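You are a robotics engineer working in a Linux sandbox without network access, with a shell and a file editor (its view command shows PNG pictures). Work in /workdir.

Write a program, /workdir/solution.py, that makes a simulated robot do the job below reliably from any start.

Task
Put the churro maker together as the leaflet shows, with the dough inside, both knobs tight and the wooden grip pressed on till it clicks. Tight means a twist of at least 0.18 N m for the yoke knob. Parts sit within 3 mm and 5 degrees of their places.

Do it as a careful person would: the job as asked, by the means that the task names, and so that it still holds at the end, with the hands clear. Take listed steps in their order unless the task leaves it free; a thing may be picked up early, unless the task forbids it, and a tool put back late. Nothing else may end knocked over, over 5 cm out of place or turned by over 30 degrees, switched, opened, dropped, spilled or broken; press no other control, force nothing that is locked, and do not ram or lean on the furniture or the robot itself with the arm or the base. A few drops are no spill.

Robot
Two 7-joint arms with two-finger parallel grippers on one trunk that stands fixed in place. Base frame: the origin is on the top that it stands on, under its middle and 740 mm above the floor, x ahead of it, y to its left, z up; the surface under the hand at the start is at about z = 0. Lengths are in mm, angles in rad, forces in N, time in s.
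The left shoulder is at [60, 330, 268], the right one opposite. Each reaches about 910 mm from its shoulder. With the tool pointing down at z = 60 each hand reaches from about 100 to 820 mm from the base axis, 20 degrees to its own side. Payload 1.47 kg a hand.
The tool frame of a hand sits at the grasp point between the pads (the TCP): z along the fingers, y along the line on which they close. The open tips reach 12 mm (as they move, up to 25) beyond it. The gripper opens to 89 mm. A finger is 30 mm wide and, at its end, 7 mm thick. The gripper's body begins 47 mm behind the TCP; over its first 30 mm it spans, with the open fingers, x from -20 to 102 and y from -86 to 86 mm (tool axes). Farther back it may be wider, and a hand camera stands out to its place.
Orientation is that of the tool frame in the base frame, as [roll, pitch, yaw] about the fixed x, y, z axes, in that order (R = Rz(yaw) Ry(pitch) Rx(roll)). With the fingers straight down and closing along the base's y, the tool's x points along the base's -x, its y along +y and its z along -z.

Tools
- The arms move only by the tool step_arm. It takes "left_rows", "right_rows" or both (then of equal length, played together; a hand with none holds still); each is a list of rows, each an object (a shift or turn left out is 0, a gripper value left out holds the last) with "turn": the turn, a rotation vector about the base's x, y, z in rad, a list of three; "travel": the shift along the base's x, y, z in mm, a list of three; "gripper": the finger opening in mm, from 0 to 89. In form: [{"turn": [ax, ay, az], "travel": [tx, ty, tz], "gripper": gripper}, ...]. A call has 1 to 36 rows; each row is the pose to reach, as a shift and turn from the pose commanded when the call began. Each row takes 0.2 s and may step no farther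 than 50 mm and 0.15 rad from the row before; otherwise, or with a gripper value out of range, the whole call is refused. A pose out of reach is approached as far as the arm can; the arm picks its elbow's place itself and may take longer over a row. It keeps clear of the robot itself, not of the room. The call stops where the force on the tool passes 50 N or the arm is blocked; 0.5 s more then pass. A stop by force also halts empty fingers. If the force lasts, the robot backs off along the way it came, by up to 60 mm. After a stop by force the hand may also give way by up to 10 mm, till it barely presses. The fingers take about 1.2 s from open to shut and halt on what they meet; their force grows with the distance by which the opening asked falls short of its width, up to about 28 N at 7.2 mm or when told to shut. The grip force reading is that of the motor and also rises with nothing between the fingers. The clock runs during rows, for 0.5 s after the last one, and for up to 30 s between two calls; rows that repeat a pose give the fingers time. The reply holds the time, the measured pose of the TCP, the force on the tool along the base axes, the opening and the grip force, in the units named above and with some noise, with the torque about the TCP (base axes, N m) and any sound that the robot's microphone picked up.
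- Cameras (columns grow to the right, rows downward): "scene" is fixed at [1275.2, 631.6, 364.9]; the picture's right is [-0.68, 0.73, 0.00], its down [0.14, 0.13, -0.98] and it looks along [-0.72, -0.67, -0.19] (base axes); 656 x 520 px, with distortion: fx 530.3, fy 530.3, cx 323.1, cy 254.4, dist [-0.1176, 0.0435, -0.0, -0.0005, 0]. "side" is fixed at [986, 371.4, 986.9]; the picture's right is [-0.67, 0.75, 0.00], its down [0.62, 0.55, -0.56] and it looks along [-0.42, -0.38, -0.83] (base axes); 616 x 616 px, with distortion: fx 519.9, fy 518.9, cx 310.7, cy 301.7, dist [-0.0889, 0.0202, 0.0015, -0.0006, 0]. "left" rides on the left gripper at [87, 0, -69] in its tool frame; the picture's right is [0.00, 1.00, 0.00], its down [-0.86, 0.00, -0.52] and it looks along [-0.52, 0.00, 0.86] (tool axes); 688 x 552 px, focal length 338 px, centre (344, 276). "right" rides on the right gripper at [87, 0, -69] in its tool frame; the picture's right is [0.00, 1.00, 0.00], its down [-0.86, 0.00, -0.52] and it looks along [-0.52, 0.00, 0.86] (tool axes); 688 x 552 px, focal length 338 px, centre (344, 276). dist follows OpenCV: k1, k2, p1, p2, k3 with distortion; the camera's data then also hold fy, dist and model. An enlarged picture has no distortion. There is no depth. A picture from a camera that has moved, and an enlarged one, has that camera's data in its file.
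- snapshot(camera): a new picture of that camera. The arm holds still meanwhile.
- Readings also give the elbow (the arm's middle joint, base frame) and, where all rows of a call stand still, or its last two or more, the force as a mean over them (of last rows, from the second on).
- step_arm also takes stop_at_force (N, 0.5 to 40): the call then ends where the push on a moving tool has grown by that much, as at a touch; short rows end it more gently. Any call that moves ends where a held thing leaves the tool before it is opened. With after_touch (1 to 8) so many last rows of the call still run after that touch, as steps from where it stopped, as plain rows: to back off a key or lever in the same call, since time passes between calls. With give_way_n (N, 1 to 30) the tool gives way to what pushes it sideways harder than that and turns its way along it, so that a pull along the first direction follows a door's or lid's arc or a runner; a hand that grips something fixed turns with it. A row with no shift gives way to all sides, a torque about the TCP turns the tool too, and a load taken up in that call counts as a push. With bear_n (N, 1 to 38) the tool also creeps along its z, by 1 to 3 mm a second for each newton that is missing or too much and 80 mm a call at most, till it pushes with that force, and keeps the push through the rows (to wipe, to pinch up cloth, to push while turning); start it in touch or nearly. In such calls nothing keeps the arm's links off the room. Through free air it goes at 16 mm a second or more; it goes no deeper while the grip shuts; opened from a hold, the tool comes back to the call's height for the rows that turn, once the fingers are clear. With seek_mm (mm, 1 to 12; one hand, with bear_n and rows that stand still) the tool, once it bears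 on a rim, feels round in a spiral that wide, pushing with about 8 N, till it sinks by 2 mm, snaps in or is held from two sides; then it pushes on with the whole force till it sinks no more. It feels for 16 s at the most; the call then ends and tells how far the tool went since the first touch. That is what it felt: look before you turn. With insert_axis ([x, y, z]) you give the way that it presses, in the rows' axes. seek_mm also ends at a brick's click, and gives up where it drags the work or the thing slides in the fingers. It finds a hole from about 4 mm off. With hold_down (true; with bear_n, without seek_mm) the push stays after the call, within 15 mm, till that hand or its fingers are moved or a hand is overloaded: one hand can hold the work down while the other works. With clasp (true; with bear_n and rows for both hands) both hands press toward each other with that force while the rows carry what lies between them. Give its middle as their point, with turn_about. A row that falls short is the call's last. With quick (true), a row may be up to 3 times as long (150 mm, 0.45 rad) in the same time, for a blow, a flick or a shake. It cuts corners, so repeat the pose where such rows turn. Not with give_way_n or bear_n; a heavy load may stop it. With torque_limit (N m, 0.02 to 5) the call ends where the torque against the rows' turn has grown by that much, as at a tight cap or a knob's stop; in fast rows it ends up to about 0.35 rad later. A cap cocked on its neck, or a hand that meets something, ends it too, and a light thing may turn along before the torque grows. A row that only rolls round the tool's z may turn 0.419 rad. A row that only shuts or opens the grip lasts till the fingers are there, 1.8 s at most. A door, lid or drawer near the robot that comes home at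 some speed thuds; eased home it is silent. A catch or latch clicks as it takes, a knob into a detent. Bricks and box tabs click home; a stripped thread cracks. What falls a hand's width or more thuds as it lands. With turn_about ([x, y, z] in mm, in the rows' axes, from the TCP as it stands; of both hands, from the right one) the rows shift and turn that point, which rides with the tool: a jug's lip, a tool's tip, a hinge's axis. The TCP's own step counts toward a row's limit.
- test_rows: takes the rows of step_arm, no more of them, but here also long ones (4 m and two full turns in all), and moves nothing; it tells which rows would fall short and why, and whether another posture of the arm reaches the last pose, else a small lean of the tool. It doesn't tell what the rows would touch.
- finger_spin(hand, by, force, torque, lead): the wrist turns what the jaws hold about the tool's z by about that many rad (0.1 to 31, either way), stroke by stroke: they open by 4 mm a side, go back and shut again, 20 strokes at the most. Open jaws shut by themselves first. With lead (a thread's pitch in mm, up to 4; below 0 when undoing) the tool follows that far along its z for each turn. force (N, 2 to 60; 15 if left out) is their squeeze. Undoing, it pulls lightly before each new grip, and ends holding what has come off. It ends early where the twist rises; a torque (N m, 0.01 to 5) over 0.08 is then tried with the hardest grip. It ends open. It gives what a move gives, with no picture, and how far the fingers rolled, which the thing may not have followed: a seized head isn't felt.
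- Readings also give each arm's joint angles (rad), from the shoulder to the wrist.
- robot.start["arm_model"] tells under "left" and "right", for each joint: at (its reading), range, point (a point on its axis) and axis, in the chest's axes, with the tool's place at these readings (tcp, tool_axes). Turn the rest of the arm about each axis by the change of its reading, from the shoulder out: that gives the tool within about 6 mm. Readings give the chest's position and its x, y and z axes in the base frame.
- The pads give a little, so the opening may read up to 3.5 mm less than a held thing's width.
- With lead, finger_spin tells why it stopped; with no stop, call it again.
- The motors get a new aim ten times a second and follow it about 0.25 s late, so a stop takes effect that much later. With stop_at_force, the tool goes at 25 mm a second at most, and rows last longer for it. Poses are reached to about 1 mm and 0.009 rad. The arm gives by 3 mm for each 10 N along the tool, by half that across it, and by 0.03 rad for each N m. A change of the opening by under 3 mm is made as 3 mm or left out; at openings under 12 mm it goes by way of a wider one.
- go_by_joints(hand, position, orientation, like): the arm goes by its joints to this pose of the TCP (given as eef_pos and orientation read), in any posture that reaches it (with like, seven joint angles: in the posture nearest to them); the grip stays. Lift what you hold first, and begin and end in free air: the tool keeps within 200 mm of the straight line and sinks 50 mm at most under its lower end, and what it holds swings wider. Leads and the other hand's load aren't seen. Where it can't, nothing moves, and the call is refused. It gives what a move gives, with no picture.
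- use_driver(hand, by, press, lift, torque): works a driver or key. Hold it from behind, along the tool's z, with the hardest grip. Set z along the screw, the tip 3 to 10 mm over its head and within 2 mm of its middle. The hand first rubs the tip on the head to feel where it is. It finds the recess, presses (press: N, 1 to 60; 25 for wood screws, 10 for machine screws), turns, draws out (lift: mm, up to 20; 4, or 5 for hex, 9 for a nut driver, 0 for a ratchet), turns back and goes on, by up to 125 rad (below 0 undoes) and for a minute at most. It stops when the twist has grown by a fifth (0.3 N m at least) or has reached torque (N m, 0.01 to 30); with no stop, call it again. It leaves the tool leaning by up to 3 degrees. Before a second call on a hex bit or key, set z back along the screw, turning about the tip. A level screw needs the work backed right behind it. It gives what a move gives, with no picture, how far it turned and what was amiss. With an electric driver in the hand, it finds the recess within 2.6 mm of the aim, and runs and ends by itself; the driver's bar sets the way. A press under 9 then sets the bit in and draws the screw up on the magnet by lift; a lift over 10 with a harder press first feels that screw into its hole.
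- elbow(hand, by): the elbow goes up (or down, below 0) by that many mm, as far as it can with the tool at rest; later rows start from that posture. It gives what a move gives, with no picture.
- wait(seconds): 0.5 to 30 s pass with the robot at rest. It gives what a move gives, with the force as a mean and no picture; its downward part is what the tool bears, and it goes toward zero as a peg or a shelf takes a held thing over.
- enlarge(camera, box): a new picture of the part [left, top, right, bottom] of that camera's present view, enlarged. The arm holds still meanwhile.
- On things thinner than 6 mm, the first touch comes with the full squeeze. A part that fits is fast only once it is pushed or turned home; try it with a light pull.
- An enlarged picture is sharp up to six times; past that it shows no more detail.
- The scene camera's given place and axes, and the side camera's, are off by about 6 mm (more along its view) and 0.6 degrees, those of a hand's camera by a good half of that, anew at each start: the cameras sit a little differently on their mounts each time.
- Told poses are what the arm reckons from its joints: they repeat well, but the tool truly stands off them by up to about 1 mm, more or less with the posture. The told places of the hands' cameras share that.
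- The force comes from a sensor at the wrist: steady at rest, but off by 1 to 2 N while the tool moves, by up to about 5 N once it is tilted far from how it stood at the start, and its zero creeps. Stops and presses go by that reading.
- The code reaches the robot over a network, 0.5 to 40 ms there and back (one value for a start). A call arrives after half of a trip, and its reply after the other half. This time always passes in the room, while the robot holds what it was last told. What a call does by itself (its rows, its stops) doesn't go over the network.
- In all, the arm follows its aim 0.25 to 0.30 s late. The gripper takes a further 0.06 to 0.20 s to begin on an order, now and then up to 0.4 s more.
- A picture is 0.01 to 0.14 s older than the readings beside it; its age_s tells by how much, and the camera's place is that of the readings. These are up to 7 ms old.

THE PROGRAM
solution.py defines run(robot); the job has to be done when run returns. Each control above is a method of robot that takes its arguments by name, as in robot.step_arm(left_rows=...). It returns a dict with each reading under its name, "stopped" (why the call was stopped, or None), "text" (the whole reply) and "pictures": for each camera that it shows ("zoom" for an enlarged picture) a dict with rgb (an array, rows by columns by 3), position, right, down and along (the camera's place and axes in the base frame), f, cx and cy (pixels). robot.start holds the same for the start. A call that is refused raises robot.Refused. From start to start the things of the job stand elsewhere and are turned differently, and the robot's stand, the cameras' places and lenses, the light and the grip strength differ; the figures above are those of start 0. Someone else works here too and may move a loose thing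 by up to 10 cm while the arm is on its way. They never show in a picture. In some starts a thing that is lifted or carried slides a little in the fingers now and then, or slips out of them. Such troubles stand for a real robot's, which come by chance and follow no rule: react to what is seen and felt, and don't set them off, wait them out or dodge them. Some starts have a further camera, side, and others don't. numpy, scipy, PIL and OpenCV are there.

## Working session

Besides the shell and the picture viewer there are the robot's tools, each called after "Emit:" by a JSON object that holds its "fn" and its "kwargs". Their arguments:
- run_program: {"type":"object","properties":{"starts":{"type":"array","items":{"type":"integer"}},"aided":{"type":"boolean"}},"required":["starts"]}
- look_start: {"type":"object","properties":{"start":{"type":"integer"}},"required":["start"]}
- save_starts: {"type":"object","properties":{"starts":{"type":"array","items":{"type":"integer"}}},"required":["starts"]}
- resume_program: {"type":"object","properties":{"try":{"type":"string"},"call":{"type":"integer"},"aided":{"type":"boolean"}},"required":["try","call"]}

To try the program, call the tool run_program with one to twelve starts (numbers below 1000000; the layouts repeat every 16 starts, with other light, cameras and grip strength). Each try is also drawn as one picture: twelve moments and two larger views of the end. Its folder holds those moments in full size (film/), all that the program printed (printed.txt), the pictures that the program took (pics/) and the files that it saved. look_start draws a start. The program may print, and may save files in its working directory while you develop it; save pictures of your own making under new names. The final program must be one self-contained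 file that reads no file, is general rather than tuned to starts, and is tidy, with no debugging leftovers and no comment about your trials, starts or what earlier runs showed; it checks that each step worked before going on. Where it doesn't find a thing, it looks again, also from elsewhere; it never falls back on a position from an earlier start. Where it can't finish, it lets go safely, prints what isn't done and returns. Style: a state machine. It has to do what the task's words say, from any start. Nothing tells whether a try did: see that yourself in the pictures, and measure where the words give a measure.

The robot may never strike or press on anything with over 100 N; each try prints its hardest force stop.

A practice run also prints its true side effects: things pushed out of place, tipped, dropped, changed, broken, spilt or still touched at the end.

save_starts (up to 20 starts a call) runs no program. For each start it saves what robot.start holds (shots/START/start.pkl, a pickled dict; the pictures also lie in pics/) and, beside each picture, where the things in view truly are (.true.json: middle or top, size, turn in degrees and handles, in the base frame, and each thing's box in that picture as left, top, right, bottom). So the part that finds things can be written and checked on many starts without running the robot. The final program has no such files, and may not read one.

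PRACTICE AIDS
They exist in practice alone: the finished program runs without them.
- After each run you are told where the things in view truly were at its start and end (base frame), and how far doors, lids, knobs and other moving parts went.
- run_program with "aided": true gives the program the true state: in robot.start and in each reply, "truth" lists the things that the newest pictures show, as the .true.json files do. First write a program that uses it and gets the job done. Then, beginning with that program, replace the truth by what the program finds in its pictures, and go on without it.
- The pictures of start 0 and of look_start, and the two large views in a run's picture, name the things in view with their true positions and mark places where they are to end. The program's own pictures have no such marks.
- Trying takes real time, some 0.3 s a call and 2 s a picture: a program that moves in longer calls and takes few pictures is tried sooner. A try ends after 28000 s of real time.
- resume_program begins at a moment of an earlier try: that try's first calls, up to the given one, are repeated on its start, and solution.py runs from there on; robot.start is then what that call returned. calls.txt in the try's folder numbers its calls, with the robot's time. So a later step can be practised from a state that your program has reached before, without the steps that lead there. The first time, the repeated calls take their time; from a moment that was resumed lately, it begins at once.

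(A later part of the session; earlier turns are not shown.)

```bash
cd /workdir/dev; cat p5_plan.py p6_arm.py
```

```text
# ---------------------------------------------------------------- planning

SIDES = {"left": -1.0, "right": 1.0}
ARM_SPAN = 630.0
STEEPEST_TOOL = np.radians(62)
DOWNWARD = np.diag([1.0, -1.0, -1.0])
SPINS = np.array([pose(axes=turn(UP * angle)) for angle in np.arange(36) * np.pi / 18])


@dataclass(eq=False)
class Part:
    kind: Kind
    stud: float = 0.0           # where along the frame it goes
    at: np.ndarray = None       # its pose, while that is known
    last_seen: np.ndarray = None
    done: bool = False

    @property
    def thing(self):
        return self.kind.shape, self.at

    @property
    def middle(self):
        return apply(self.at, self.kind.shape.middle)


class Scene:
    """What is known to stand where."""

    def __init__(self, parts):
        self.parts, self.fixtures = parts, list(ROBOT)
        self.board = self.frame = None

    def things(self, without=None):
        return self.fixtures + [part.thing for part in self.parts if part.at is not None and part is not without]

    def floors(self):
        return [] if self.board is None else [(BOARD, self.board)]

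    def ground(self, points):
        """The height of the table, the board or the frame's base under the points."""
        height = flat(points)
        for block, at in ((BOARD.blocks[0], self.board), (FRAME.blocks[0], self.frame)):
            local = apply(inverse(at), points)
            height = np.where((np.abs(local[..., :2]) < block.half[:2]).all(-1), at[2, 3] + 2 * block.half[2], height)
        return height


def clearance(points, poses, things, table=True, enough=30.0):
    """For each pose, how near the points, carried along with it, come to the things and the table."""
    world = np.asarray(points, float) @ np.swapaxes(poses[:, :3, :3], 1, 2) + poses[:, None, :3, 3]
    gaps = np.minimum(world[..., 2], enough) if table else np.full(world.shape[:2], enough)
    x, y, z = np.moveaxis(world, -1, 0).copy()
    for shape, at in things:
        corners = apply(at, shape.corners)
        low, high = corners.min(0) - enough, corners.max(0) + enough
        near = (x > low[0]) & (x < high[0]) & (y > low[1]) & (y < high[1]) & (z < high[2])
        if near.any():
            gaps[near] = np.minimum(gaps[near], shape.distance(apply(inverse(at), world[near])))
    return gaps.min(1)


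def bearing(hand, tools):
    """The directions from the shoulder to the tools."""
    return np.arctan2(tools[..., 1, 3] - SHOULDERS[hand][1], tools[..., 0, 3] - SHOULDERS[hand][0])


def wrist_roll(hand, tools):
    """How far the wrist is rolled from the middle of its range."""
    yaw = np.arctan2(tools[..., 1, 0] + tools[..., 0, 1], tools[..., 0, 0] - tools[..., 1, 1])
    return wrap(yaw - bearing(hand, tools) - 0.2 * SIDES[hand])


def strain(hand, tools, things):
    """What it costs the arm to hold the tool at each pose; infinite where it cannot."""
    ahead = tools[:, :3, 2]
    flange = tools[:, :3, 3] - 247 * ahead
    inward = SHOULDERS[hand] - flange
    wrist = flange + 76 * unit(inward - ahead * np.sum(inward * ahead, 1, keepdims=True))
    stretch = np.linalg.norm(wrist - SHOULDERS[hand], axis=1)
    folded = np.sum(unit(inward) * ahead, 1)
    tilt, roll = np.arccos(np.clip(-ahead[:, 2], -1, 1)), np.abs(wrist_roll(hand, tools))
    cost = 20 * tilt + 3 * roll + 0.3 * np.maximum(stretch - 590, 0) + 0.1 * np.maximum(330 - stretch, 0)
    cost += 60 * np.maximum(folded - 0.55, 0) + 0.08 * np.maximum(SIDES[hand] * tools[:, 1, 3], 0)
    able = (stretch < ARM_SPAN) & (stretch > 200) & (tilt < STEEPEST_TOOL) & (roll < 2.55) & (folded < 0.9)
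    forearm = wrist[:, None] + unit(SHOULDERS[hand] - wrist)[:, None] * np.arange(0, 241, 40.0)[:, None]
    for shape, at in things[len(ROBOT):]:
        if shape.height > 60:
            able &= shape.distance(apply(inverse(at), forearm)).min(1) > 60
    return np.where(able, cost, np.inf)


def swept(tools, way, length):
    """The tools, and poses behind each of them along the way, one set after another."""
    poses = np.tile(tools, (int(length / 15) + 2, 1, 1, 1))
    poses[..., :3, 3] += np.linspace(0, length, len(poses))[:, None, None] * way
    return poses.reshape(-1, 4, 4)


def ranked(costs, extra_cost, count=250):
    """Indices in the order of their whole cost; the extra cost is worked out for the cheapest ones only."""
    order = [index for index in np.argsort(costs)[:count] if np.isfinite(costs[index])]
    waiting = []
    for index in order + [None]:
        while waiting and (index is None or waiting[0][0] <= costs[index]):
            yield heapq.heappop(waiting)
        if index is not None:
            total = costs[index] + extra_cost(index)
            if np.isfinite(total):
                heapq.heappush(waiting, (total, index))


def crowding(gap):
    """What it costs to come so near to something."""
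    return np.where(gap > 2, 45 / np.clip(gap, 2, 15) - 3, np.inf) * 2


def rest_after(kind, tilt):
    """The tilt to set a part down with: upright, or on its side first if it lies upside down."""
    return 0.0 if tilt < 2.0 else np.radians(max(rest for rest in kind.tilts if rest < 110))


def holds_of(kind, tilt):
    """The ways to hold a part that lies at this tilt: (cost, slant, its pose in the tool's frame)."""
    reach = finger_reach(kind.width)
    holds = [(6.0 * rank, 0.0, pose([0, 0, reach + tip], DOWNWARD)) for rank, tip in enumerate(kind.tips)]
    if not kind.is_round:
        return holds
    rest = rest_after(kind, tilt)
    slants = np.radians([14, 24, 34, 40, 45, 50, 57] if not rest else [100, 112, 124, 135, 146])
    for slant, side, aside, depth in product(slants, (1, -1), range(-10, 11, 2), (18, 12, 8, 5, 3)):
        axes = turn([0, side * slant, 0]) @ DOWNWARD
        hold = pose([aside, 0, reach - depth] - kind.waist * axes[:, 2], axes)
        if rest:
            standing = lying_at(kind.shape, turn([0, side * rest, 0]), np.zeros(3))
        else:
            standing = pose()
        tool = standing @ inverse(hold)
        lowest = (gripper_shape(kind.width).corners @ tool[2, :3]).min() + tool[2, 3]
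        if lowest > (-5 if rest else 1.5) and -tool[2, 2] > np.cos(STEEPEST_TOOL):
            holds.append((70 + 15 * slant + 0.6 * abs(aside) + 60 / depth, side * slant, hold))
    return holds


@dataclass(eq=False)
class Grasp:
    cost: float
    tool: np.ndarray
    hold: np.ndarray
    slant: float
    opening: int
    run_up: float


def grasps(hand, part, scene):
    """The ways for a hand to take a part, best first."""
    kind, things = part.kind, scene.things(without=part)
    at = pose(part.at[:3, 3], turn(lean_to(part.at[:3, 2]))) if kind.is_round else part.at
    level = pose(axes=turn(UP * heading(at[:3, 2])))
    spins = (level @ SPINS) if kind.is_round else SPINS[::18]
    holds = holds_of(kind, tilt_of(at))
    tools = np.vstack([at @ spins @ inverse(hold) for _, _, hold in holds])
    which = np.repeat(np.arange(len(holds)), len(spins))
    costs = np.array([holds[index][0] for index in which]) + 25 * np.abs(tools[:, 2, 1])
    costs[np.abs(tools[:, 2, 1]) > 0.45] = np.inf
    costs += strain(hand, tools, things)
    openings = [min(89, kind.width + 2 * gap) for gap in ((8, 4) if kind.width > 20 else (13, 6))]
    able = np.isfinite(costs)
    for shape in map(gripper_shape, (kind.width, openings[-1])):
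        if able.any():
            able[able] = clearance(shape.corners[:160], tools[able], things + scene.floors(), enough=3.0) > 1.2
    costs = np.concatenate([np.where(able, costs, np.inf) + 8 * rank for rank in range(len(openings))])

    def run_up(tool):
        top = apply(inverse(tool) @ at, kind.shape.corners)[:, 2].min()
        return finger_reach(kind.width) - top + 15

    def extra_cost(index):
        tool, opening = tools[index % len(tools)], openings[index // len(tools)]
        way, fingers = swept(tool[None], -tool[:3, 2], run_up(tool)), gripper_shape(opening).skin
        shut = gripper_shape(kind.width).skin
        if min(clearance(fingers, way, scene.floors() + [part.thing], enough=3.0).min(),
               clearance(shut, tool[None], scene.floors(), enough=3.0)[0]) < 1.2:
            return np.inf
        return float(crowding(clearance(fingers, way, things, table=False, enough=15.0).min()))

    for total, index in ranked(costs, extra_cost):
        tool, (_, slant, hold) = tools[index % len(tools)], holds[which[index % len(tools)]]
        yield Grasp(total, tool, hold, slant, openings[index // len(tools)], run_up(tool))


def placings(hand, goal, hold, kind, things, rise):
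    """Tool poses that bring a held part down to the goal from a height, turned any way it may be; best first."""
    tools = np.array([turned_upright(goal, spin) for spin in (SPINS if kind.is_round else SPINS[::18])]) @ inverse(hold)
    costs = np.maximum(strain(hand, tools, things), strain(hand, swept(tools, UP, rise)[-len(tools):], things))
    fingers = gripper_shape(kind.width + RELEASE).skin

    def extra_cost(index):
        return float(crowding(clearance(fingers, swept(tools[index][None], UP, rise), things, False, 15.0).min() + 1))

    return (tools[index] for _, index in ranked(costs, extra_cost))


def turned_upright(at, spin):
    return pose(at[:3, 3], spin[:3, :3] @ at[:3, :3])


def free_spots(hand, part, near, scene):
    """Places on the board with room to set a part down and take it again, best first."""
    local = np.array(list(product(np.arange(-350, 351, 20.0), np.arange(-115, 116, 23.0), [BOARD.height])))
    spots = np.array([pose(place) for place in apply(scene.board, local)])
    room = clearance([[0, 0, 10], [0, 0, 50], [0, 0, 100]], spots, scene.things(without=part), False, 130.0)
    span = np.linalg.norm(spots[:, :2, 3] - SHOULDERS[hand][:2], axis=1)
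    costs = 0.1 * np.linalg.norm(spots[:, :3, 3] - near, axis=1) - 0.6 * room + 0.3 * np.maximum(span - 600, 0)
    good = (room > part.kind.shape.radius + 5) & (span > 280) & (span < 680)
    return spots[good][np.argsort(costs[good])][:40]


def viewpoints(hand, point, now, scene, without=None):
    """Poses from which the hand's camera sees the point well, best first."""
    outward = unit((point - SHOULDERS[hand]) * [1, 1, 0])
    tools, costs = [], []
    for distance, lean, yaw in product((150, 200, 260), (0, 0.25, 0.5, 0.75, 0.95), np.arange(18) * np.pi / 9):
        axes = tool_axes(heading(outward) + yaw, lean * np.cross(outward, UP))
        tools.append(pose(point - distance * axes[:, 2], axes))
        costs.append(0.08 * distance)
    tools, things = np.array(tools), scene.things()
    costs = costs + strain(hand, tools, things) + 2 * np.abs(wrist_roll(hand, tools) - wrist_roll(hand, now))

    def extra_cost(index):
        if clearance(gripper_shape(89).skin, tools[index][None], things + scene.floors())[0] < 22:
            return np.inf
        sight = between(point, apply(tools[index], CAMERA_PLACE), 8.0)[3:]
        return 2 * (20 - clearance(sight, pose()[None], scene.things(without), False, 20.0)[0])

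    return (tools[index] for _, index in ranked(costs, extra_cost))


def route(hand, start, goal, points, things):
    """Poses from start to goal that swing about the shoulder and rise over whatever is in the way."""
    ends = np.array([start, goal])
    radius = np.linalg.norm(ends[:, :2, 3] - SHOULDERS[hand][:2], axis=1)
    angle, leans = bearing(hand, ends), np.array([yaw_and_lean(end)[1] for end in ends])
    yaw = angle + wrist_roll(hand, ends) + 0.2 * SIDES[hand]
    length = np.linalg.norm(goal[:3, 3] - start[:3, 3]) + 100 * (np.ptp(yaw) + 2 * np.linalg.norm(leans[1] - leans[0]))
    poses = []
    for share in np.linspace(0, 1, int(length / 25) + 2):
        mix = np.array([1 - share, share])
        place = SHOULDERS[hand] * [1, 1, 0] + mix @ radius * turn(UP * (mix @ angle))[:, 0] + UP * (mix @ ends[:, 2, 3])
        poses.append(pose(place, tool_axes(mix @ yaw, mix @ leans)))
    poses = np.array(poses)
    heights, low = poses[:, 2, 3].copy(), np.arange(1, len(poses) - 1)
    for _ in range(20):
        low = low[clearance(points, poses[low], things) < 25] if len(low) else low
        poses[low, 2, 3] += 15
    raised = np.where(poses[:, 2, 3] > heights, poses[:, 2, 3], 0)
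    raised = np.maximum.reduce([raised, np.append(raised[1:], 0), np.append(0, raised[:-1])])
    raised = np.minimum(np.maximum.accumulate(raised), np.maximum.accumulate(raised[::-1])[::-1])
    poses[:, 2, 3] = np.maximum(heights, raised)
    return [start, *poses, goal]


# ---------------------------------------------------------------- the arm

class Setback(Exception):
    """A step did not go as it should."""


def paced(path, stride):
    """Rows' poses along a path, each a stride at most from the last, starting and ending gently."""
    spans = [max(np.linalg.norm(b[:3, 3] - a[:3, 3]) / stride, np.linalg.norm(turn_between(b, a)) / 0.14, 1e-9)
             for a, b in zip(path, path[1:])]
    run = np.concatenate([[0], np.cumsum(spans)])
    steps = np.ones(int(np.ceil(run[-1])))
    if stride > 10:
        steps = np.concatenate([[0.35, 0.7], steps[2:], [0.65, 0.35, 0.1]])
    poses = []
    for mark in np.cumsum(steps) * run[-1] / steps.sum():
        index = min(np.searchsorted(run, mark) - 1, len(spans) - 1)
        a, b, share = path[index], path[index + 1], (mark - run[index]) / spans[index]
        poses.append(pose(a[:3, 3] + share * (b[:3, 3] - a[:3, 3]), turn(share * turn_between(b, a)) @ a[:3, :3]))
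    return poses


class Arm:
    """One arm with its gripper and camera."""

    def __init__(self, robot, hand):
        self.robot, self.hand, self.lens = robot, hand, Lens()
        self.frame = None       # the frame's pose as this arm reckons it
        self.aim = None
        self.read(robot.start)

    def read(self, reply):
        """Takes in a reply. The aim follows the pose commanded, and the readings without their scatter."""
        axes = Rotation.from_euler("xyz", reply[self.hand + "_orientation"]).as_matrix()
        self.tool = pose(reply[self.hand + "_eef_pos"], axes)
        self.opening, self.squeeze = reply[self.hand + "_width"], reply[self.hand + "_finger_force"]
        self.force, self.reply = np.array(reply[self.hand + "_ft_force"]), reply
        if self.aim is None or reply["stopped"] or not self.is_at(self.aim, 2.0, 0.02):
            self.aim = self.tool
        else:
            drift = np.concatenate([self.tool[:3, 3] - self.aim[:3, 3], turn_between(self.tool, self.aim)])
            self.aim = nudged(self.aim, 0.5 * drift, self.aim[:3, 3])
        return reply["stopped"]

    def is_at(self, goal, shift=4.0, angle=0.04):
        return (np.linalg.norm(self.tool[:3, 3] - goal[:3, 3]) < shift
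                and np.linalg.norm(turn_between(self.tool, goal)) < angle)

    def rows(self, poses, start, **fingers):
        return {self.hand + "_rows": [dict(travel=(at[:3, 3] - start[:3, 3]).tolist(),
                                           turn=turn_between(at, start).tolist(), **fingers) for at in poses]}

    def play(self, poses, opening=None, **options):
        """Runs through the poses, a row each; gives the reason if it was stopped."""
        fingers = {} if opening is None else {"gripper": float(opening)}
        while poses:
            count = next((index for index, at in enumerate(poses[:36])
                          if np.linalg.norm(turn_between(at, self.aim)) > 2.9), min(36, len(poses)))
            reply = self.robot.step_arm(**self.rows(poses[:count], self.aim, **fingers), **options)
            self.aim, poses = poses[count - 1], poses[count:]
            if poses and not reply["stopped"]:
                aim = self.aim
                self.read(reply)
                self.aim = aim
            elif self.read(reply):
                return reply["stopped"]
        return None

    def follow(self, path, stride=45.0, opening=None):
        """Goes along a path through free air."""
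        poses = paced([self.aim, *path], stride)
        stopped = self.play(poses + poses[-1:], opening)
        if stopped or not self.is_at(path[-1]):
            raise Setback(stopped or "the arm fell short of its goal")

    def feel(self, path, stride, force):
        """Goes slowly along a path; gives the reason if a touch or the like ended it."""
        return self.play(paced([self.aim, *path], stride), stop_at_force=force)

    def can_follow(self, path):
        poses = path[::len(path) // 30 + 1] + path[-3:]
        return "short" not in self.robot.test_rows(**self.rows(poses, self.aim))["text"]

    def set_fingers(self, opening):
        self.play([self.aim] * 2, opening)

    def rest(self, seconds):
        self.read(self.robot.wait(seconds=seconds))

    def view(self, picture):
        return View(picture, self.lens, self.tool, self.opening)

    def snapshot(self):
        return self.view(self.robot.snapshot(camera=self.hand)["pictures"][self.hand])

    def close_up(self, points, margin):
        """An enlarged picture of the points and a margin in mm about them."""
        local = apply(inverse(self.tool @ pose(CAMERA_PLACE, CAMERA_AXES) @ self.lens.offset), points)
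        scale = WIDE_FOCAL / np.maximum(local[:, 2:], 30)
        pixels = WIDE_SIZE / 2 + local[:, :2] * scale
        low, high = (pixels - margin * scale).min(0), (pixels + margin * scale).max(0)
        half = WIDE_SIZE / 2 * np.clip(np.max((high - low) / WIDE_SIZE), 1 / 4, 0.8)
        middle = np.clip((low + high) / 2, half, WIDE_SIZE - half)
        frame = [int(edge) for edge in (*(middle - half), *(middle + half))]
        return self.view(self.robot.enlarge(camera=self.hand, box=frame)["pictures"]["zoom"])
```

```bash
cd /workdir; cat dev/lib.py dev/data.py dev/t_plan.py
```

```text
import os,glob
for f in sorted(glob.glob('/workdir/dev/p[1-9]_*.py')):
    exec(compile(open(f).read(),f,'exec'))
from data import load,ALL,sheet
def draw(view,items,others=(),im=None):
    im=view.rgb.copy() if im is None else im
    for shape,at in items:
        P,N=outline(view,shape,at,shape.radius/25,[view.fingers,*others])
        for u in view.project(P): cv2.circle(im,(int(u[0]*16),int(u[1]*16)),18,(0,255,0),-1,cv2.LINE_AA,4)
    return im
def views_of(d,lenses):
    return [(s['tag'],s['hand'],View(s['pic'],lenses[s['hand']],s['tool'],s['width'] or 89),s) for s in d['shots']]
def calibrated(n):
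    d=load(n); L={'left':Lens(),'right':Lens()}; V=views_of(d,L); Fs={}
    F=np.array([t['centre'] for t in d['truth'] if 'frame' in t['name']][0])
    for h in L:
        vs=[v for t,hh,v,s in V if hh==h and t.startswith('cal')]; vs[1].learn_wood(); Fs[h],q=calibrate(vs,pose([F[0],F[1],12]))
    return d,V,Fs
import pickle,glob,cv2,numpy as np
def load(n):
    return pickle.load(open(glob.glob(f'/workdir/runs/01[01]_start{n}/data.pkl')[0],'rb'))
ALL=[0,1,4,5,18,19,22,23,24,25,26,27,44,45,46,47]
def sheet(ims,cols,w,out='/workdir/m.png',labels=None):
    L=[]
    for i,im in enumerate(ims):
        h=int(w*0.803); s=min(w/im.shape[1],h/im.shape[0]); im=cv2.resize(np.ascontiguousarray(im[:,:,::-1]),None,fx=s,fy=s,interpolation=cv2.INTER_AREA)
        c=np.zeros((h,w,3),np.uint8); c[:im.shape[0],:im.shape[1]]=im[:h,:w]
        if labels: cv2.putText(c,str(labels[i]),(3,13),0,0.45,(0,255,255),1)
        L.append(c)
    while len(L)%cols: L.append(L[0]*0)
    cv2.imwrite(out,np.vstack([np.hstack(L[i:i+cols]) for i in range(0,len(L),cols)]))
from lib import *
import time,pickle
np.set_printoptions(precision=2,suppress=True,linewidth=170)
K={'star nozzle':NOZZLE_KIND,'dough barrel':BARREL_KIND,'roll of dough':DOUGH_KIND,'plunger':PLUNGER_KIND,'yoke bar':YOKE_KIND,'yoke knob':KNOB_KIND,'plunger grip':GRIP_KIND}
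try: S=pickle.load(open('/tmp/scenes.pkl','rb'))
except Exception:
    S={}
    for n in ALL:
        d,V,Fs=calibrated(n); F=Fs['right']; B=shifted(F,[0,30,-12]); P=[]
        ground=lambda P: 12.0*(BOARD.distance(apply(inverse(B),P*[1,1,0]+UP*6))<0)
        for name,k in K.items():
            for tr in d['truth']:
                if tr['name']!=name: continue
                at=pose([*tr['centre'][:2],tr['foot_top_z'][0]])
                if tr['tilt']:
                    i=[i for i,x in enumerate(V) if x[0]=='look '+name and np.linalg.norm(V[i+1][2].on_level(V[i+1][2].size/2,20)-tr['centre'])<40][0]
                    at=search(k.shape,k.colour,k.tilts,[x[2] for x in V[i:i+3]],ground,[(FRAME,F)],np.array([tr['centre']]))[0][1]
                P.append((name,at))
        S[n]=(F,B,find_leaflet([v for t,h,v,s in V if t.startswith('survey')]),P)
    pickle.dump(S,open('/tmp/scenes.pkl','wb'))
def scene_of(n):
    F,B,L,P=S[n]; parts=[Part(K[nm],at=at) for nm,at in P]; sc=Scene(parts); sc.board,sc.frame=B,F
    sc.fixtures+=[(FRAME,F),(LEAFLET,L),(RING,shifted(F,[170,-30,0])),(SUPPORTS,shifted(F,[-200,105,12]))]
    return sc
if __name__=='__main__':
  for n in S:
    sc=scene_of(n); F=sc.frame; line='%2d'%n; t0=time.time()
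    for p in sc.parts:
        G=[(next(grasps(h,p,sc),None),h) for h in SIDES]; G=[g for g in G if g[0]]
        if not G: line+=' | %s NONE'%p.kind.name; p.at=None; continue
        g,h=min(G,key=lambda g:g[0].cost)
        line+=' | %s %s %.0f'%(p.kind.name[:3],h[0],g.cost)+(' s%.0f t%.0f'%(np.degrees(g.slant),180-np.degrees(tilt_of(g.tool))) if g.slant or g.tool[2,2]>-.999 else '')
        goal=F@pose([56.5*(p.kind is KNOB_KIND)*(1 if p is sc.parts[5] else -1),0,p.kind.seat+(62 if p.kind is DOUGH_KIND else 0)])
        pl=next(placings(h,goal,g.hold,p.kind,sc.things(p),max(30,200-goal[2,3])),None)
        line+=' >%.0f'%np.degrees(yaw_and_lean(pl)[0]) if pl is not None else ' >X'
        p.at=F@pose([goal[0,3]-F[0,3],0,p.kind.seat])
    print(line,'%.0fs'%(time.time()-t0),flush=True)
```

View /workdir/start0/pics/000_side.png

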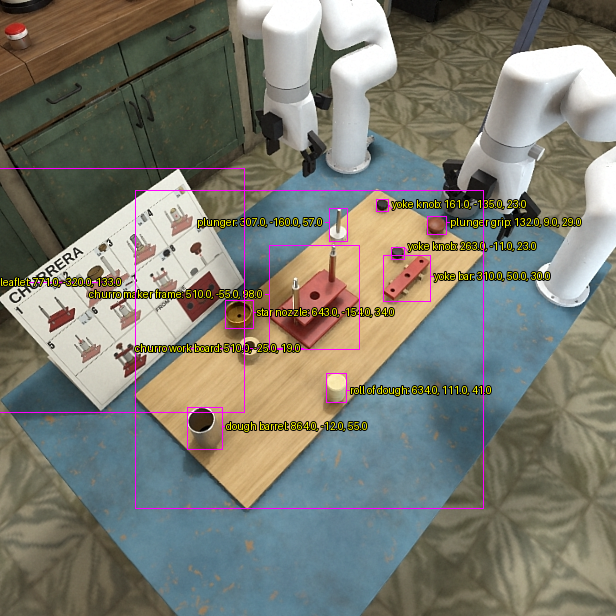

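```bash
cd /workdir/dev; cat collect.py t_find.py t_meas.py base0.py; ls ../runs; ls /tmp/scenes.pkl
```

```text
import pickle,time
def run(robot):
    last=[robot.start]; out=[]
    def cur(h): return pose(last[0][h+'_eef_pos'],Rotation.from_euler('xyz',last[0][h+'_orientation']).as_matrix())
    SH={'left':np.array([60,330,268.]),'right':np.array([60,-330,268.])}
    def go(h,T):
        A=cur(h); y0,l0=yaw_and_lean(A); y1,l1=yaw_and_lean(T)
        r0,r1=heading(A[:3,3]-SH[h]),heading(T[:3,3]-SH[h])
        y0=r0+wrap(y0-r0); y1=r1+wrap(y1-r1)
        n=int(max(np.linalg.norm(T[:3,3]-A[:3,3])/45,np.hypot(y1-y0,np.linalg.norm(l1-l0))/0.12))+1
        P=[pose(A[:3,3]+(T[:3,3]-A[:3,3])*s,tool_axes(y0+(y1-y0)*s,l0+(l1-l0)*s)) for s in np.arange(1,n+1)/n]
        for i in range(0,n,20):
            last[0]=robot.step_arm(**{h+'_rows':[dict(travel=list(p[:3,3]-A[:3,3]),turn=list(turn_between(p,A))) for p in P[i:i+20]]})
            A=P[min(n,i+20)-1]
        e=np.linalg.norm(cur(h)[:3,3]-T[:3,3])
        if e>4 or last[0]['stopped']: print('short',h,T[:3,3],e,last[0]['stopped'])
    def keep(tag,h,r,key):
        out.append(dict(tag=tag,hand=h,pic=r['pictures'][key],truth=r.get('truth'),tool=cur(h),width=r[h+'_width'] if h+'_width' in r else None)); return r['pictures'][key]
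    def snap(tag,h): return keep(tag,h,robot.snapshot(camera=h),h)
    def zoom(tag,h,P,rad):
        T=cur(h); C=T@pose([87,0,-69],np.array([[0,1,0],[-.855,0,-.5187],[-.5187,0,.855]]).T)
        d=apply(inverse(C),P); u,v,w=344+337.6*d[0]/d[2],276+337.6*d[1]/d[2],337.6*rad/d[2]
        keep(tag,h,robot.enlarge(camera=h,box=[int(max(0,u-w*1.25)),int(max(0,v-w)),int(min(688,u+w*1.25)),int(min(552,v+w))]),'zoom')
    truth=robot.start['truth']
    F=np.array([t['centre'] for t in truth if 'frame' in t['name']][0])
    park=lambda h: pose([230,np.sign(SH[h][1])*400,330],tool_axes(0))
    go('left',pose([300,330,330],tool_axes(np.radians(-120))))
    h='right'
    go(h,pose([330,-40,330],tool_axes(0,[0,-0.1,0]))); snap('survey0',h)
    go(h,pose([540,-40,330],tool_axes(0,[0,-0.15,0]))); snap('survey1',h)
    go(h,pose([690,-40,310],tool_axes(0,[0,-0.5,0]))); snap('survey2',h)
    for h in ('right','left'):
        for k,a in enumerate((-2.0,0,2.0)):
            go(h,pose([F[0],F[1],270],tool_axes(heading(F-SH[h])+a))); zoom('cal%d'%k,h,[F[0],F[1],85],125)
        for t in sorted(truth,key=lambda t:-t['centre'][0]):
            P=np.array(t['centre'])
            if t['size'][0]>150 or (P[1]>20)!=(h=='left'): continue
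            rad=heading(P-SH[h]); far=np.hypot(*(P-SH[h])[:2])
            for k,(a,z) in enumerate(((-0.6,240),(0.5,215 if abs(P[0]-F[0])<170 or far>640 else 150))):
                lean=np.clip((far-600)/350,0,.7); out_=np.array([np.cos(rad),np.sin(rad),0])
                R=tool_axes(rad+a*(1-lean)-(0.5*np.sign(rad) if P[0]<200 else 0),np.cross(out_,UP)*lean)
                p=P-R[:,2]*(z-P[2])/R[2,2]*-1*(1 if lean<.01 else .8); p[2]=z
                c=cur(h)
                if k==0 and c[2,3]<230: go(h,shifted(c,[0,0,240-c[2,3]]))
                go(h,pose(p,R))
                if k==0: snap('look '+t['name'],h)
                zoom('close%d '%k+t['name'],h,P,max(t['size'])*.6+15)
        c=cur(h); go(h,shifted(c,[0,0,270-c[2,3]]))
        if h=='right': go(h,pose([300,-330,330],tool_axes(np.radians(0))))
    pickle.dump(dict(shots=out,truth=truth),open('data.pkl','wb'))
from lib import *
import time,sys
np.set_printoptions(precision=2,suppress=True,linewidth=170)
K={'star nozzle':NOZZLE_KIND,'yoke bar':YOKE_KIND,'plunger grip':GRIP_KIND,'plunger':PLUNGER_KIND,'dough barrel':BARREL_KIND,'roll of dough':DOUGH_KIND,'yoke knob':KNOB_KIND}
ims=[]
for n in (list(map(int,sys.argv[1:])) or ALL):
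    d,V,Fs=calibrated(n); F=Fs['right']; vs=[v for t,h,v,s in V if t.startswith('survey')]
    vs[1].learn_wood(); t0=time.time()
    B=shifted(F,[0,30,-12]); ground=lambda P: 12.0*(BOARD.distance(apply(inverse(B),P*[1,1,0]+UP*6))<0)
    Lf=find_leaflet(vs)
    others=[(FRAME,F)]+ROBOT+([(LEAFLET,Lf)] if Lf is not None else [])
    line='%2d leaf %s %.0f %.1fs'%(n,Lf[:2,3].round(),np.degrees(heading(Lf[:,0])),time.time()-t0)
    r=search(RING,None,(0,),vs,ground,others,TABLE[ground(TABLE)>0]); line+=' ring %.2f %s'%(r[0][0],(r[0][1][:3,3]-F[:3,3]).round()); others.append((RING,r[0][1]))
    for name,k in K.items():
        T=[t for t in d['truth'] if t['name']==name]; t0=time.time()
        r=search(k.shape,k.colour,(0,) if k.colour is None else k.tilts,vs,ground,others,lifts=(0,12) if k is YOKE_KIND else (0,))
        err=[min(np.linalg.norm(apply(at,k.shape.middle)-t['centre']) for t in T) for s,at in r]
        good=[max([(s,e,np.degrees(tilt_of(at))-t['tilt']) for (s,at),e in zip(r,err) if np.linalg.norm(apply(at,k.shape.middle)-t['centre'])<15]+[(0,0,0)]) for t in T]
        line+=' | %s %s /%.2f %.0fs'%(k.name[:3],' '.join('%.2f(%.0f%s)'%(s,e,' T%.0f'%dt if abs(dt)>8 else '') for s,e,dt in good),max([s for (s,at),e in zip(r,err) if e>15]+[0]),time.time()-t0)
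        if k is KNOB_KIND: line+=str([(round(s,2),apply(at,k.shape.middle).round().tolist(),round(np.degrees(tilt_of(at)))) for (s,at),e in zip(r,err) if e>15 and s>.45][:1])
        if r: others.append((k.shape,r[0][1]))
    print(line,flush=True)
    if len(ims)<6: ims+=[draw(v,others[:1]+others[4:]+[(BOARD,B)]) for v in vs]
sheet(ims,3,660)
from lib import *
import time,sys
np.set_printoptions(precision=2,suppress=True,linewidth=170)
K={'star nozzle':NOZZLE_KIND,'yoke bar':YOKE_KIND,'plunger grip':GRIP_KIND,'plunger':PLUNGER_KIND,'dough barrel':BARREL_KIND,'roll of dough':DOUGH_KIND,'yoke knob':KNOB_KIND}
ims=[];lab=[]
for n in (list(map(int,sys.argv[1:])) or ALL):
    d,V,Fs=calibrated(n); line='%2d'%n; t0=time.time()
    for i,(t,h,v,s) in enumerate(V):
        if not t.startswith('look'): continue
        F=Fs[h]; B=shifted(F,[0,30,-12]); ground=lambda P: 12.0*(BOARD.distance(apply(inverse(B),P*[1,1,0]+UP*6))<0)
        name=t[5:]; k=K[name]; vs=[x[2] for x in V[i:i+3]]; c=vs[1].on_level(vs[1].size/2,40)
        tr=min([x for x in d['truth'] if x['name']==name],key=lambda x:np.linalg.norm(np.array(x['centre'])-c))
        others=[(FRAME,F),(RING,shifted(F,[170,-30,0]))]+ROBOT
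        r=search(k.shape,k.colour,k.tilts,vs,ground,others,np.array([tr['centre']])+[5,-4,0],lifts=(0,12) if k is YOKE_KIND else (0,))
        if not r: line+=' | %s NONE'%k.name; ims.append(vs[0].rgb); lab.append(n); continue
        s,at=r[0]; e=np.linalg.norm(apply(at,k.shape.middle)-tr['centre']); dt=np.degrees(tilt_of(at))-tr['tilt']
        alt=max([s2 for s2,a2 in r if a2[:3,2]@at[:3,2]<.98]+[0])
        line+=' | %s%s %.2f/%.2f e%.1f'%(k.name[:3],'T%d'%tr['tilt'] if tr['tilt'] else '',s,alt,e)+(' dT%.0f'%dt if abs(dt)>1 else '')
        if e>3 or abs(dt)>3 or tr['tilt'] or s<.5: ims.append(draw(vs[2],[(k.shape,at)],others)); lab.append('%d %.2f'%(n,s))
    print(line,'%.0fs'%(time.time()-t0),flush=True)
sheet(ims[:20],5,400,labels=lab)
import numpy as np, cv2, pickle, time
from scipy.spatial.transform import Rotation as Rot
def down(psi,tilt=0.0):
    c,s=np.cos(psi),np.sin(psi)
    R=np.array([[c,s,0],[s,-c,0],[0,0,-1.0]])
    return R@Rot.from_rotvec([0,tilt,0]).as_matrix()
class B:
    def __init__(s,robot):
        s.r=robot; s.last=robot.start; s.n=0
    def pose(s,h):
        return np.array(s.last[h+'_eef_pos']),Rot.from_euler('xyz',s.last[h+'_orientation']).as_matrix()
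    def call(s,name,**k):
        r=getattr(s.r,name)(**k)
        if 'left_eef_pos' in r: s.last=r
        return r
    def move(s,h,p=None,R=None,g=None,step=40,via=None,**k):
        p0,R0=s.pose(h)
        p=p0 if p is None else np.array(p,float); R=R0 if R is None else R
        rv=Rot.from_matrix(R@R0.T).as_rotvec()
        if via is not None and rv[2]*via<0: rv=rv*(1-2*np.pi/np.linalg.norm(rv))
        n=int(max(1,np.ceil(np.linalg.norm(p-p0)/step),np.ceil(np.linalg.norm(rv)/0.14)))
        rows=[dict(travel=list((p-p0)*i/n),turn=list(rv*i/n)) for i in range(1,n+1)]
        if g is not None:
            for r in rows: r['gripper']=g
        return s.call('step_arm',**{h+'_rows':rows},**k)
    def snap(s,h,name):
        r=s.call('snapshot',camera=h); p=r['pictures'][h]
        s.save(p,name,h); return p
    def zoom(s,h,P,rad,name,cam):
        d=np.array(P)-cam['position']; z=d@cam['along']
        u=cam['cx']+cam['f']*d@cam['right']/z; v=cam['cy']+cam['f']*d@cam['down']/z; w=cam['f']*rad/z
        H,W=cam['rgb'].shape[:2]
        r=s.call('enlarge',camera=h,box=[int(max(0,u-w*1.25)),int(max(0,v-w)),int(min(W,u+w*1.25)),int(min(H,v+w))]); p=r['pictures']['zoom']
        s.save(p,name,h); return p
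    def save(s,p,name,h):
        cv2.imwrite(name+'.png',p['rgb'][:,:,::-1])
        pickle.dump((p,h,{k:v for k,v in s.last.items() if k not in('pictures',)}),open(name+'.pkl','wb'))
    def show(s,h,tag):
        r=s.last; L=[l for l in r['text'].split('\n') if not l.startswith(('left_','right_','chest','time')) and 'joints allow' not in l]
        print(tag,'t',r['time'],'p',r[h+'_eef_pos'],'o',r[h+'_orientation'],'F',r[h+'_ft_force'],'T',r[h+'_torque'],'w',r[h+'_width'],r[h+'_finger_force'],L)
    def exact(s,h,p,R=None,n=2,v=False):
        R=s.pose(h)[1] if R is None else R
        for i in range(n+1):
            s.move(h,p,R)
            e=s.pose(h)[0]-p; a=Rot.from_matrix(s.pose(h)[1]@R.T).magnitude()
            if v: print('   err',e.round(1),round(a,4))
            if np.abs(e).max()<0.25 and a<0.003: break
    def grip(s,h,g,n=1):
        return s.call('step_arm',**{h+'_rows':[dict(gripper=g)]*n})
    def truth(s,h,*names):
        r=s.call('snapshot',camera='side')
        for t in r['truth']:
            if t['name'] in names: print('    TRUTH',t['name'],t['centre'],'yaw',t['yaw'],'tilt',t['tilt'],{k:v for k,v in t.items() if k not in('name','centre','yaw','tilt','size','box','foot_top_z')})
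002_start0
003_start0
004_start0
005_start0
006_start12
007_start12
008_start28
009_start28
010_start0
010_start1
010_start4
010_start5
011_start18
011_start19
011_start22
011_start23
011_start24
011_start25
011_start26
011_start27
011_start44
011_start45
011_start46
011_start47
012_start18
013_start18
014_start18
/tmp/scenes.pkl
```

```bash
cd /workdir; ls runs/008_start28 runs/009_start28; cut -c1-260 runs/009_start28/printed.txt | head -90
```

```text
runs/008_start28:
calls.txt
dough_barrel_done.pkl
dough_barrel_done.png
dough_barrel_held.pkl
dough_barrel_held.png
film
film.png
pics
plunger_done.pkl
plunger_done.png
plunger_held.pkl
plunger_held.png
printed.txt
roll_of_dough_done.pkl
roll_of_dough_done.png
roll_of_dough_held.pkl
roll_of_dough_held.png
solution.py
star_nozzle_done.pkl
star_nozzle_done.png
star_nozzle_held.pkl
star_nozzle_held.png
yoke_bar_done.pkl
yoke_bar_done.png
yoke_bar_held.pkl
yoke_bar_held.png

runs/009_start28:
calls.txt
film
film.png
pics
plunger_grip_done.pkl
plunger_grip_done.png
plunger_grip_held.pkl
plunger_grip_held.png
printed.txt
solution.py
yoke_knob_done.pkl
yoke_knob_done.png
yoke_knob_held.pkl
yoke_knob_held.png
yoke knob closed t 121.1 p [331.0, 4.2, 45.7] o [-3.142, 0.002, 0.527] F [-0.4, 0.1, 0.3] T [-0.01, -0.04, -0.01] w 28.4 27.4 []
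lifted t 122.2 p [330.2, 3.9, 105.1] o [-3.14, 0.004, 0.527] F [-0.2, -0.2, -0.1] T [0.03, -0.02, -0.01] w 28.4 27.8 []
over t 127.2 p [514.8, -55.1, 234.9] o [3.136, 0.0, -0.007] F [0.1, 0.0, 0.3] T [0.01, 0.02, -0.01] w 28.4 28.0 []
down t 130.3 p [516.2, -55.3, 215.6] o [3.136, -0.002, -0.009] F [2.6, 0.6, -1.4] T [0.02, -0.1, -0.01] w 28.4 27.4 ["stopped in row 13 (right hand): the force on the tool changed by as much as was asked; the commanded pose now lies on the row's line, as far a
    TRUTH yoke knob [74.0, -97.0, 23.0] yaw -15.0 tilt 0 {}
    TRUTH yoke knob [515.0, -55.0, 192.0] yaw 56.0 tilt 0 {}
spin t 150.9 p [512.8, -49.8, 215.7] o [-3.141, 0.0, 1.04] F [-0.1, -0.2, 0.3] T [0.05, -0.01, 0.0] w 0.0 21.7 ['fingers rolled: 2.094', 'strokes: 2', 'stopped: the grip shut on nothing']
{'stopped': 'the grip shut on nothing', 'time': 150.9, 'fingers rolled': 2.094, 'strokes': 2, 'truth': [{'name': 'star nozzle', 'centre': [459.0, -54.0, 68.0], 'size': [58.0, 58.0, 44.0], 'yaw': -135.0, 'tilt': 0, 'foot_top_z': [46.0, 90.0]}, {'name': 'dough b
    TRUTH yoke knob [74.0, -97.0, 23.0] yaw -15.0 tilt 0 {}
    TRUTH yoke knob [451.0, 282.0, 13.0] yaw -86.0 tilt 54 {}
open t 152.2 p [512.8, -49.7, 215.7] o [-3.141, 0.0, 1.04] F [-0.5, -0.2, 0.1] T [0.04, -0.06, -0.01] w 41.2 0.1 []
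    TRUTH yoke knob [74.0, -97.0, 23.0] yaw -15.0 tilt 0 {}
    TRUTH yoke knob [451.0, 282.0, 13.0] yaw -86.0 tilt 54 {}
yoke knob closed t 162.2 p [74.4, -95.6, 44.7] o [-3.138, -0.003, 0.52] F [-0.3, -0.2, -0.2] T [0.04, -0.03, -0.01] w 28.8 27.8 []
lifted t 163.4 p [74.6, -97.0, 104.4] o [-3.138, -0.002, 0.522] F [-0.2, 0.2, -0.1] T [-0.02, -0.03, -0.01] w 28.8 27.7 []
over t 170.6 p [405.7, -55.0, 235.1] o [-3.141, 0.003, -0.003] F [-0.6, 0.1, 0.3] T [0.0, -0.08, -0.01] w 28.8 27.7 []
down t 174.1 p [405.1, -55.2, 209.2] o [-3.141, 0.003, -0.003] F [-0.1, -0.6, 0.6] T [0.06, -0.02, -0.01] w 28.8 28.3 ["stopped in row 14 (right hand): the force on the tool changed by as much as was asked; the commanded pose now lies on the row's line, as far
    TRUTH yoke knob [404.0, -55.0, 187.0] yaw -45.0 tilt 0 {}
    TRUTH yoke knob [451.0, 282.0, 13.0] yaw -86.0 tilt 54 {}
spin t 236.5 p [403.8, -55.8, 205.9] o [3.134, 0.009, -1.932] F [-0.4, 0.0, 0.1] T [0.01, -0.05, -0.01] w 43.9 0.0 ['fingers rolled: 17.628', 'strokes: 7']
{'stopped': None, 'time': 236.5, 'fingers rolled': 17.628, 'strokes': 7, 'truth': [{'name': 'star nozzle', 'centre': [459.0, -54.0, 68.0], 'size': [58.0, 58.0, 44.0], 'yaw': -135.0, 'tilt': 0, 'foot_top_z': [46.0, 90.0]}, {'name': 'dough barrel', 'centre': [46
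    TRUTH yoke knob [404.0, -55.0, 184.0] yaw 24.0 tilt 0 {}
    TRUTH yoke knob [451.0, 282.0, 13.0] yaw -86.0 tilt 54 {}
spin t 300.1 p [404.0, -55.4, 203.1] o [3.14, 0.003, -2.105] F [-0.1, -0.1, 0.5] T [0.02, 0.0, 0.0] w 43.9 0.0 ['fingers rolled: 15.882', 'strokes: 6']
{'stopped': None, 'time': 300.1, 'fingers rolled': 15.882, 'strokes': 6, 'truth': [{'name': 'star nozzle', 'centre': [459.0, -54.0, 68.0], 'size': [58.0, 58.0, 44.0], 'yaw': -135.0, 'tilt': 0, 'foot_top_z': [46.0, 90.0]}, {'name': 'dough barrel', 'centre': [46
    TRUTH yoke knob [404.0, -55.0, 181.0] yaw -166.0 tilt 0 {}
    TRUTH yoke knob [451.0, 282.0, 13.0] yaw -86.0 tilt 54 {}
spin t 344.2 p [403.7, -55.3, 203.3] o [-3.136, -0.005, 0.216] F [0.1, 0.0, 0.2] T [0.02, 0.02, -0.01] w 43.9 0.0 ['fingers rolled: 4.608', 'strokes: 5', 'stopped: the twist at the wrist rose to the torque asked for']
{'stopped': 'the twist at the wrist rose to the torque asked for', 'time': 344.2, 'fingers rolled': 4.608, 'strokes': 5, 'truth': [{'name': 'star nozzle', 'centre': [459.0, -54.0, 68.0], 'size': [58.0, 58.0, 44.0], 'yaw': -135.0, 'tilt': 0, 'foot_top_z': [46.0
    TRUTH yoke knob [404.0, -55.0, 180.0] yaw -56.0 tilt 0 {}
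    TRUTH yoke knob [451.0, 282.0, 13.0] yaw -86.0 tilt 54 {}
open t 345.6 p [403.7, -55.3, 203.3] o [-3.136, -0.005, 0.216] F [-0.1, -0.1, 0.0] T [0.03, 0.0, -0.01] w 41.2 0.2 []
    TRUTH yoke knob [404.0, -55.0, 180.0] yaw -56.0 tilt 0 {}
    TRUTH yoke knob [451.0, 282.0, 13.0] yaw -86.0 tilt 54 {}
plunger grip closed t 355.7 p [257.8, -42.2, 49.9] o [3.141, 0.002, 0.525] F [-0.1, -0.1, 0.4] T [0.03, -0.02, 0.0] w 45.2 27.6 []
lifted t 357.0 p [257.1, -42.0, 110.0] o [-3.14, 0.002, 0.525] F [-0.1, -0.1, -0.7] T [0.02, -0.01, -0.01] w 45.2 27.5 []
over t 363.4 p [460.5, -54.6, 267.5] o [3.135, 0.0, -0.005] F [0.1, 0.0, -0.1] T [0.01, 0.02, 0.0] w 45.2 27.3 []
down t 367.1 p [459.9, -54.8, 241.4] o [3.136, 0.0, -0.005] F [-0.5, 0.0, 2.4] T [-0.01, 0.01, 0.0] w 45.2 28.1 []
    TRUTH plunger grip [460.0, -55.0, 221.0] yaw 100.0 tilt 0 {}
press t 370.0 p [460.6, -53.9, 233.7] o [3.138, -0.006, -0.005] F [-1.2, -0.6, 10.5] T [-0.01, 0.04, -0.01] w 45.2 26.9 []
    TRUTH plunger [460.0, -54.0, 164.0] yaw -44.0 tilt 0 {}
    TRUTH plunger grip [461.0, -54.0, 213.0] yaw 101.0 tilt 0 {}
press t 371.9 p [460.6, -53.5, 239.2] o [3.138, -0.011, -0.005] F [-0.1, -0.2, 4.1] T [0.11, -0.08, 0.0] w 44.8 27.6 ['heard: snap', "stopped in row 6 (right hand): the force on the tool changed by as much as was asked; the commanded pose now lies on the row's
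    TRUTH plunger [460.0, -54.0, 172.0] yaw -44.0 tilt 1 {}
    TRUTH plunger grip [461.0, -54.0, 220.0] yaw 101.0 tilt 1 {}
press t 374.5 p [460.7, -53.8, 240.6] o [3.138, -0.012, -0.007] F [1.0, 0.6, 2.0] T [0.06, -0.09, -0.01] w 44.8 27.7 ["stopped in row 11 (right hand): the force on the tool changed by as much as was asked; the commanded pose now lies on the row's line, as far 
    TRUTH plunger [460.0, -54.0, 173.0] yaw -44.0 tilt 1 {}
    TRUTH plunger grip [460.0, -54.0, 221.0] yaw 101.0 tilt 1 {}
open t 375.7 p [459.6, -54.7, 239.8] o [3.14, 0.0, -0.007] F [-0.2, 0.1, 0.5] T [0.0, -0.03, 0.0] w 57.6 0.0 []
    TRUTH plunger grip [459.0, -55.0, 223.0] yaw 101.0 tilt 0 {}
```

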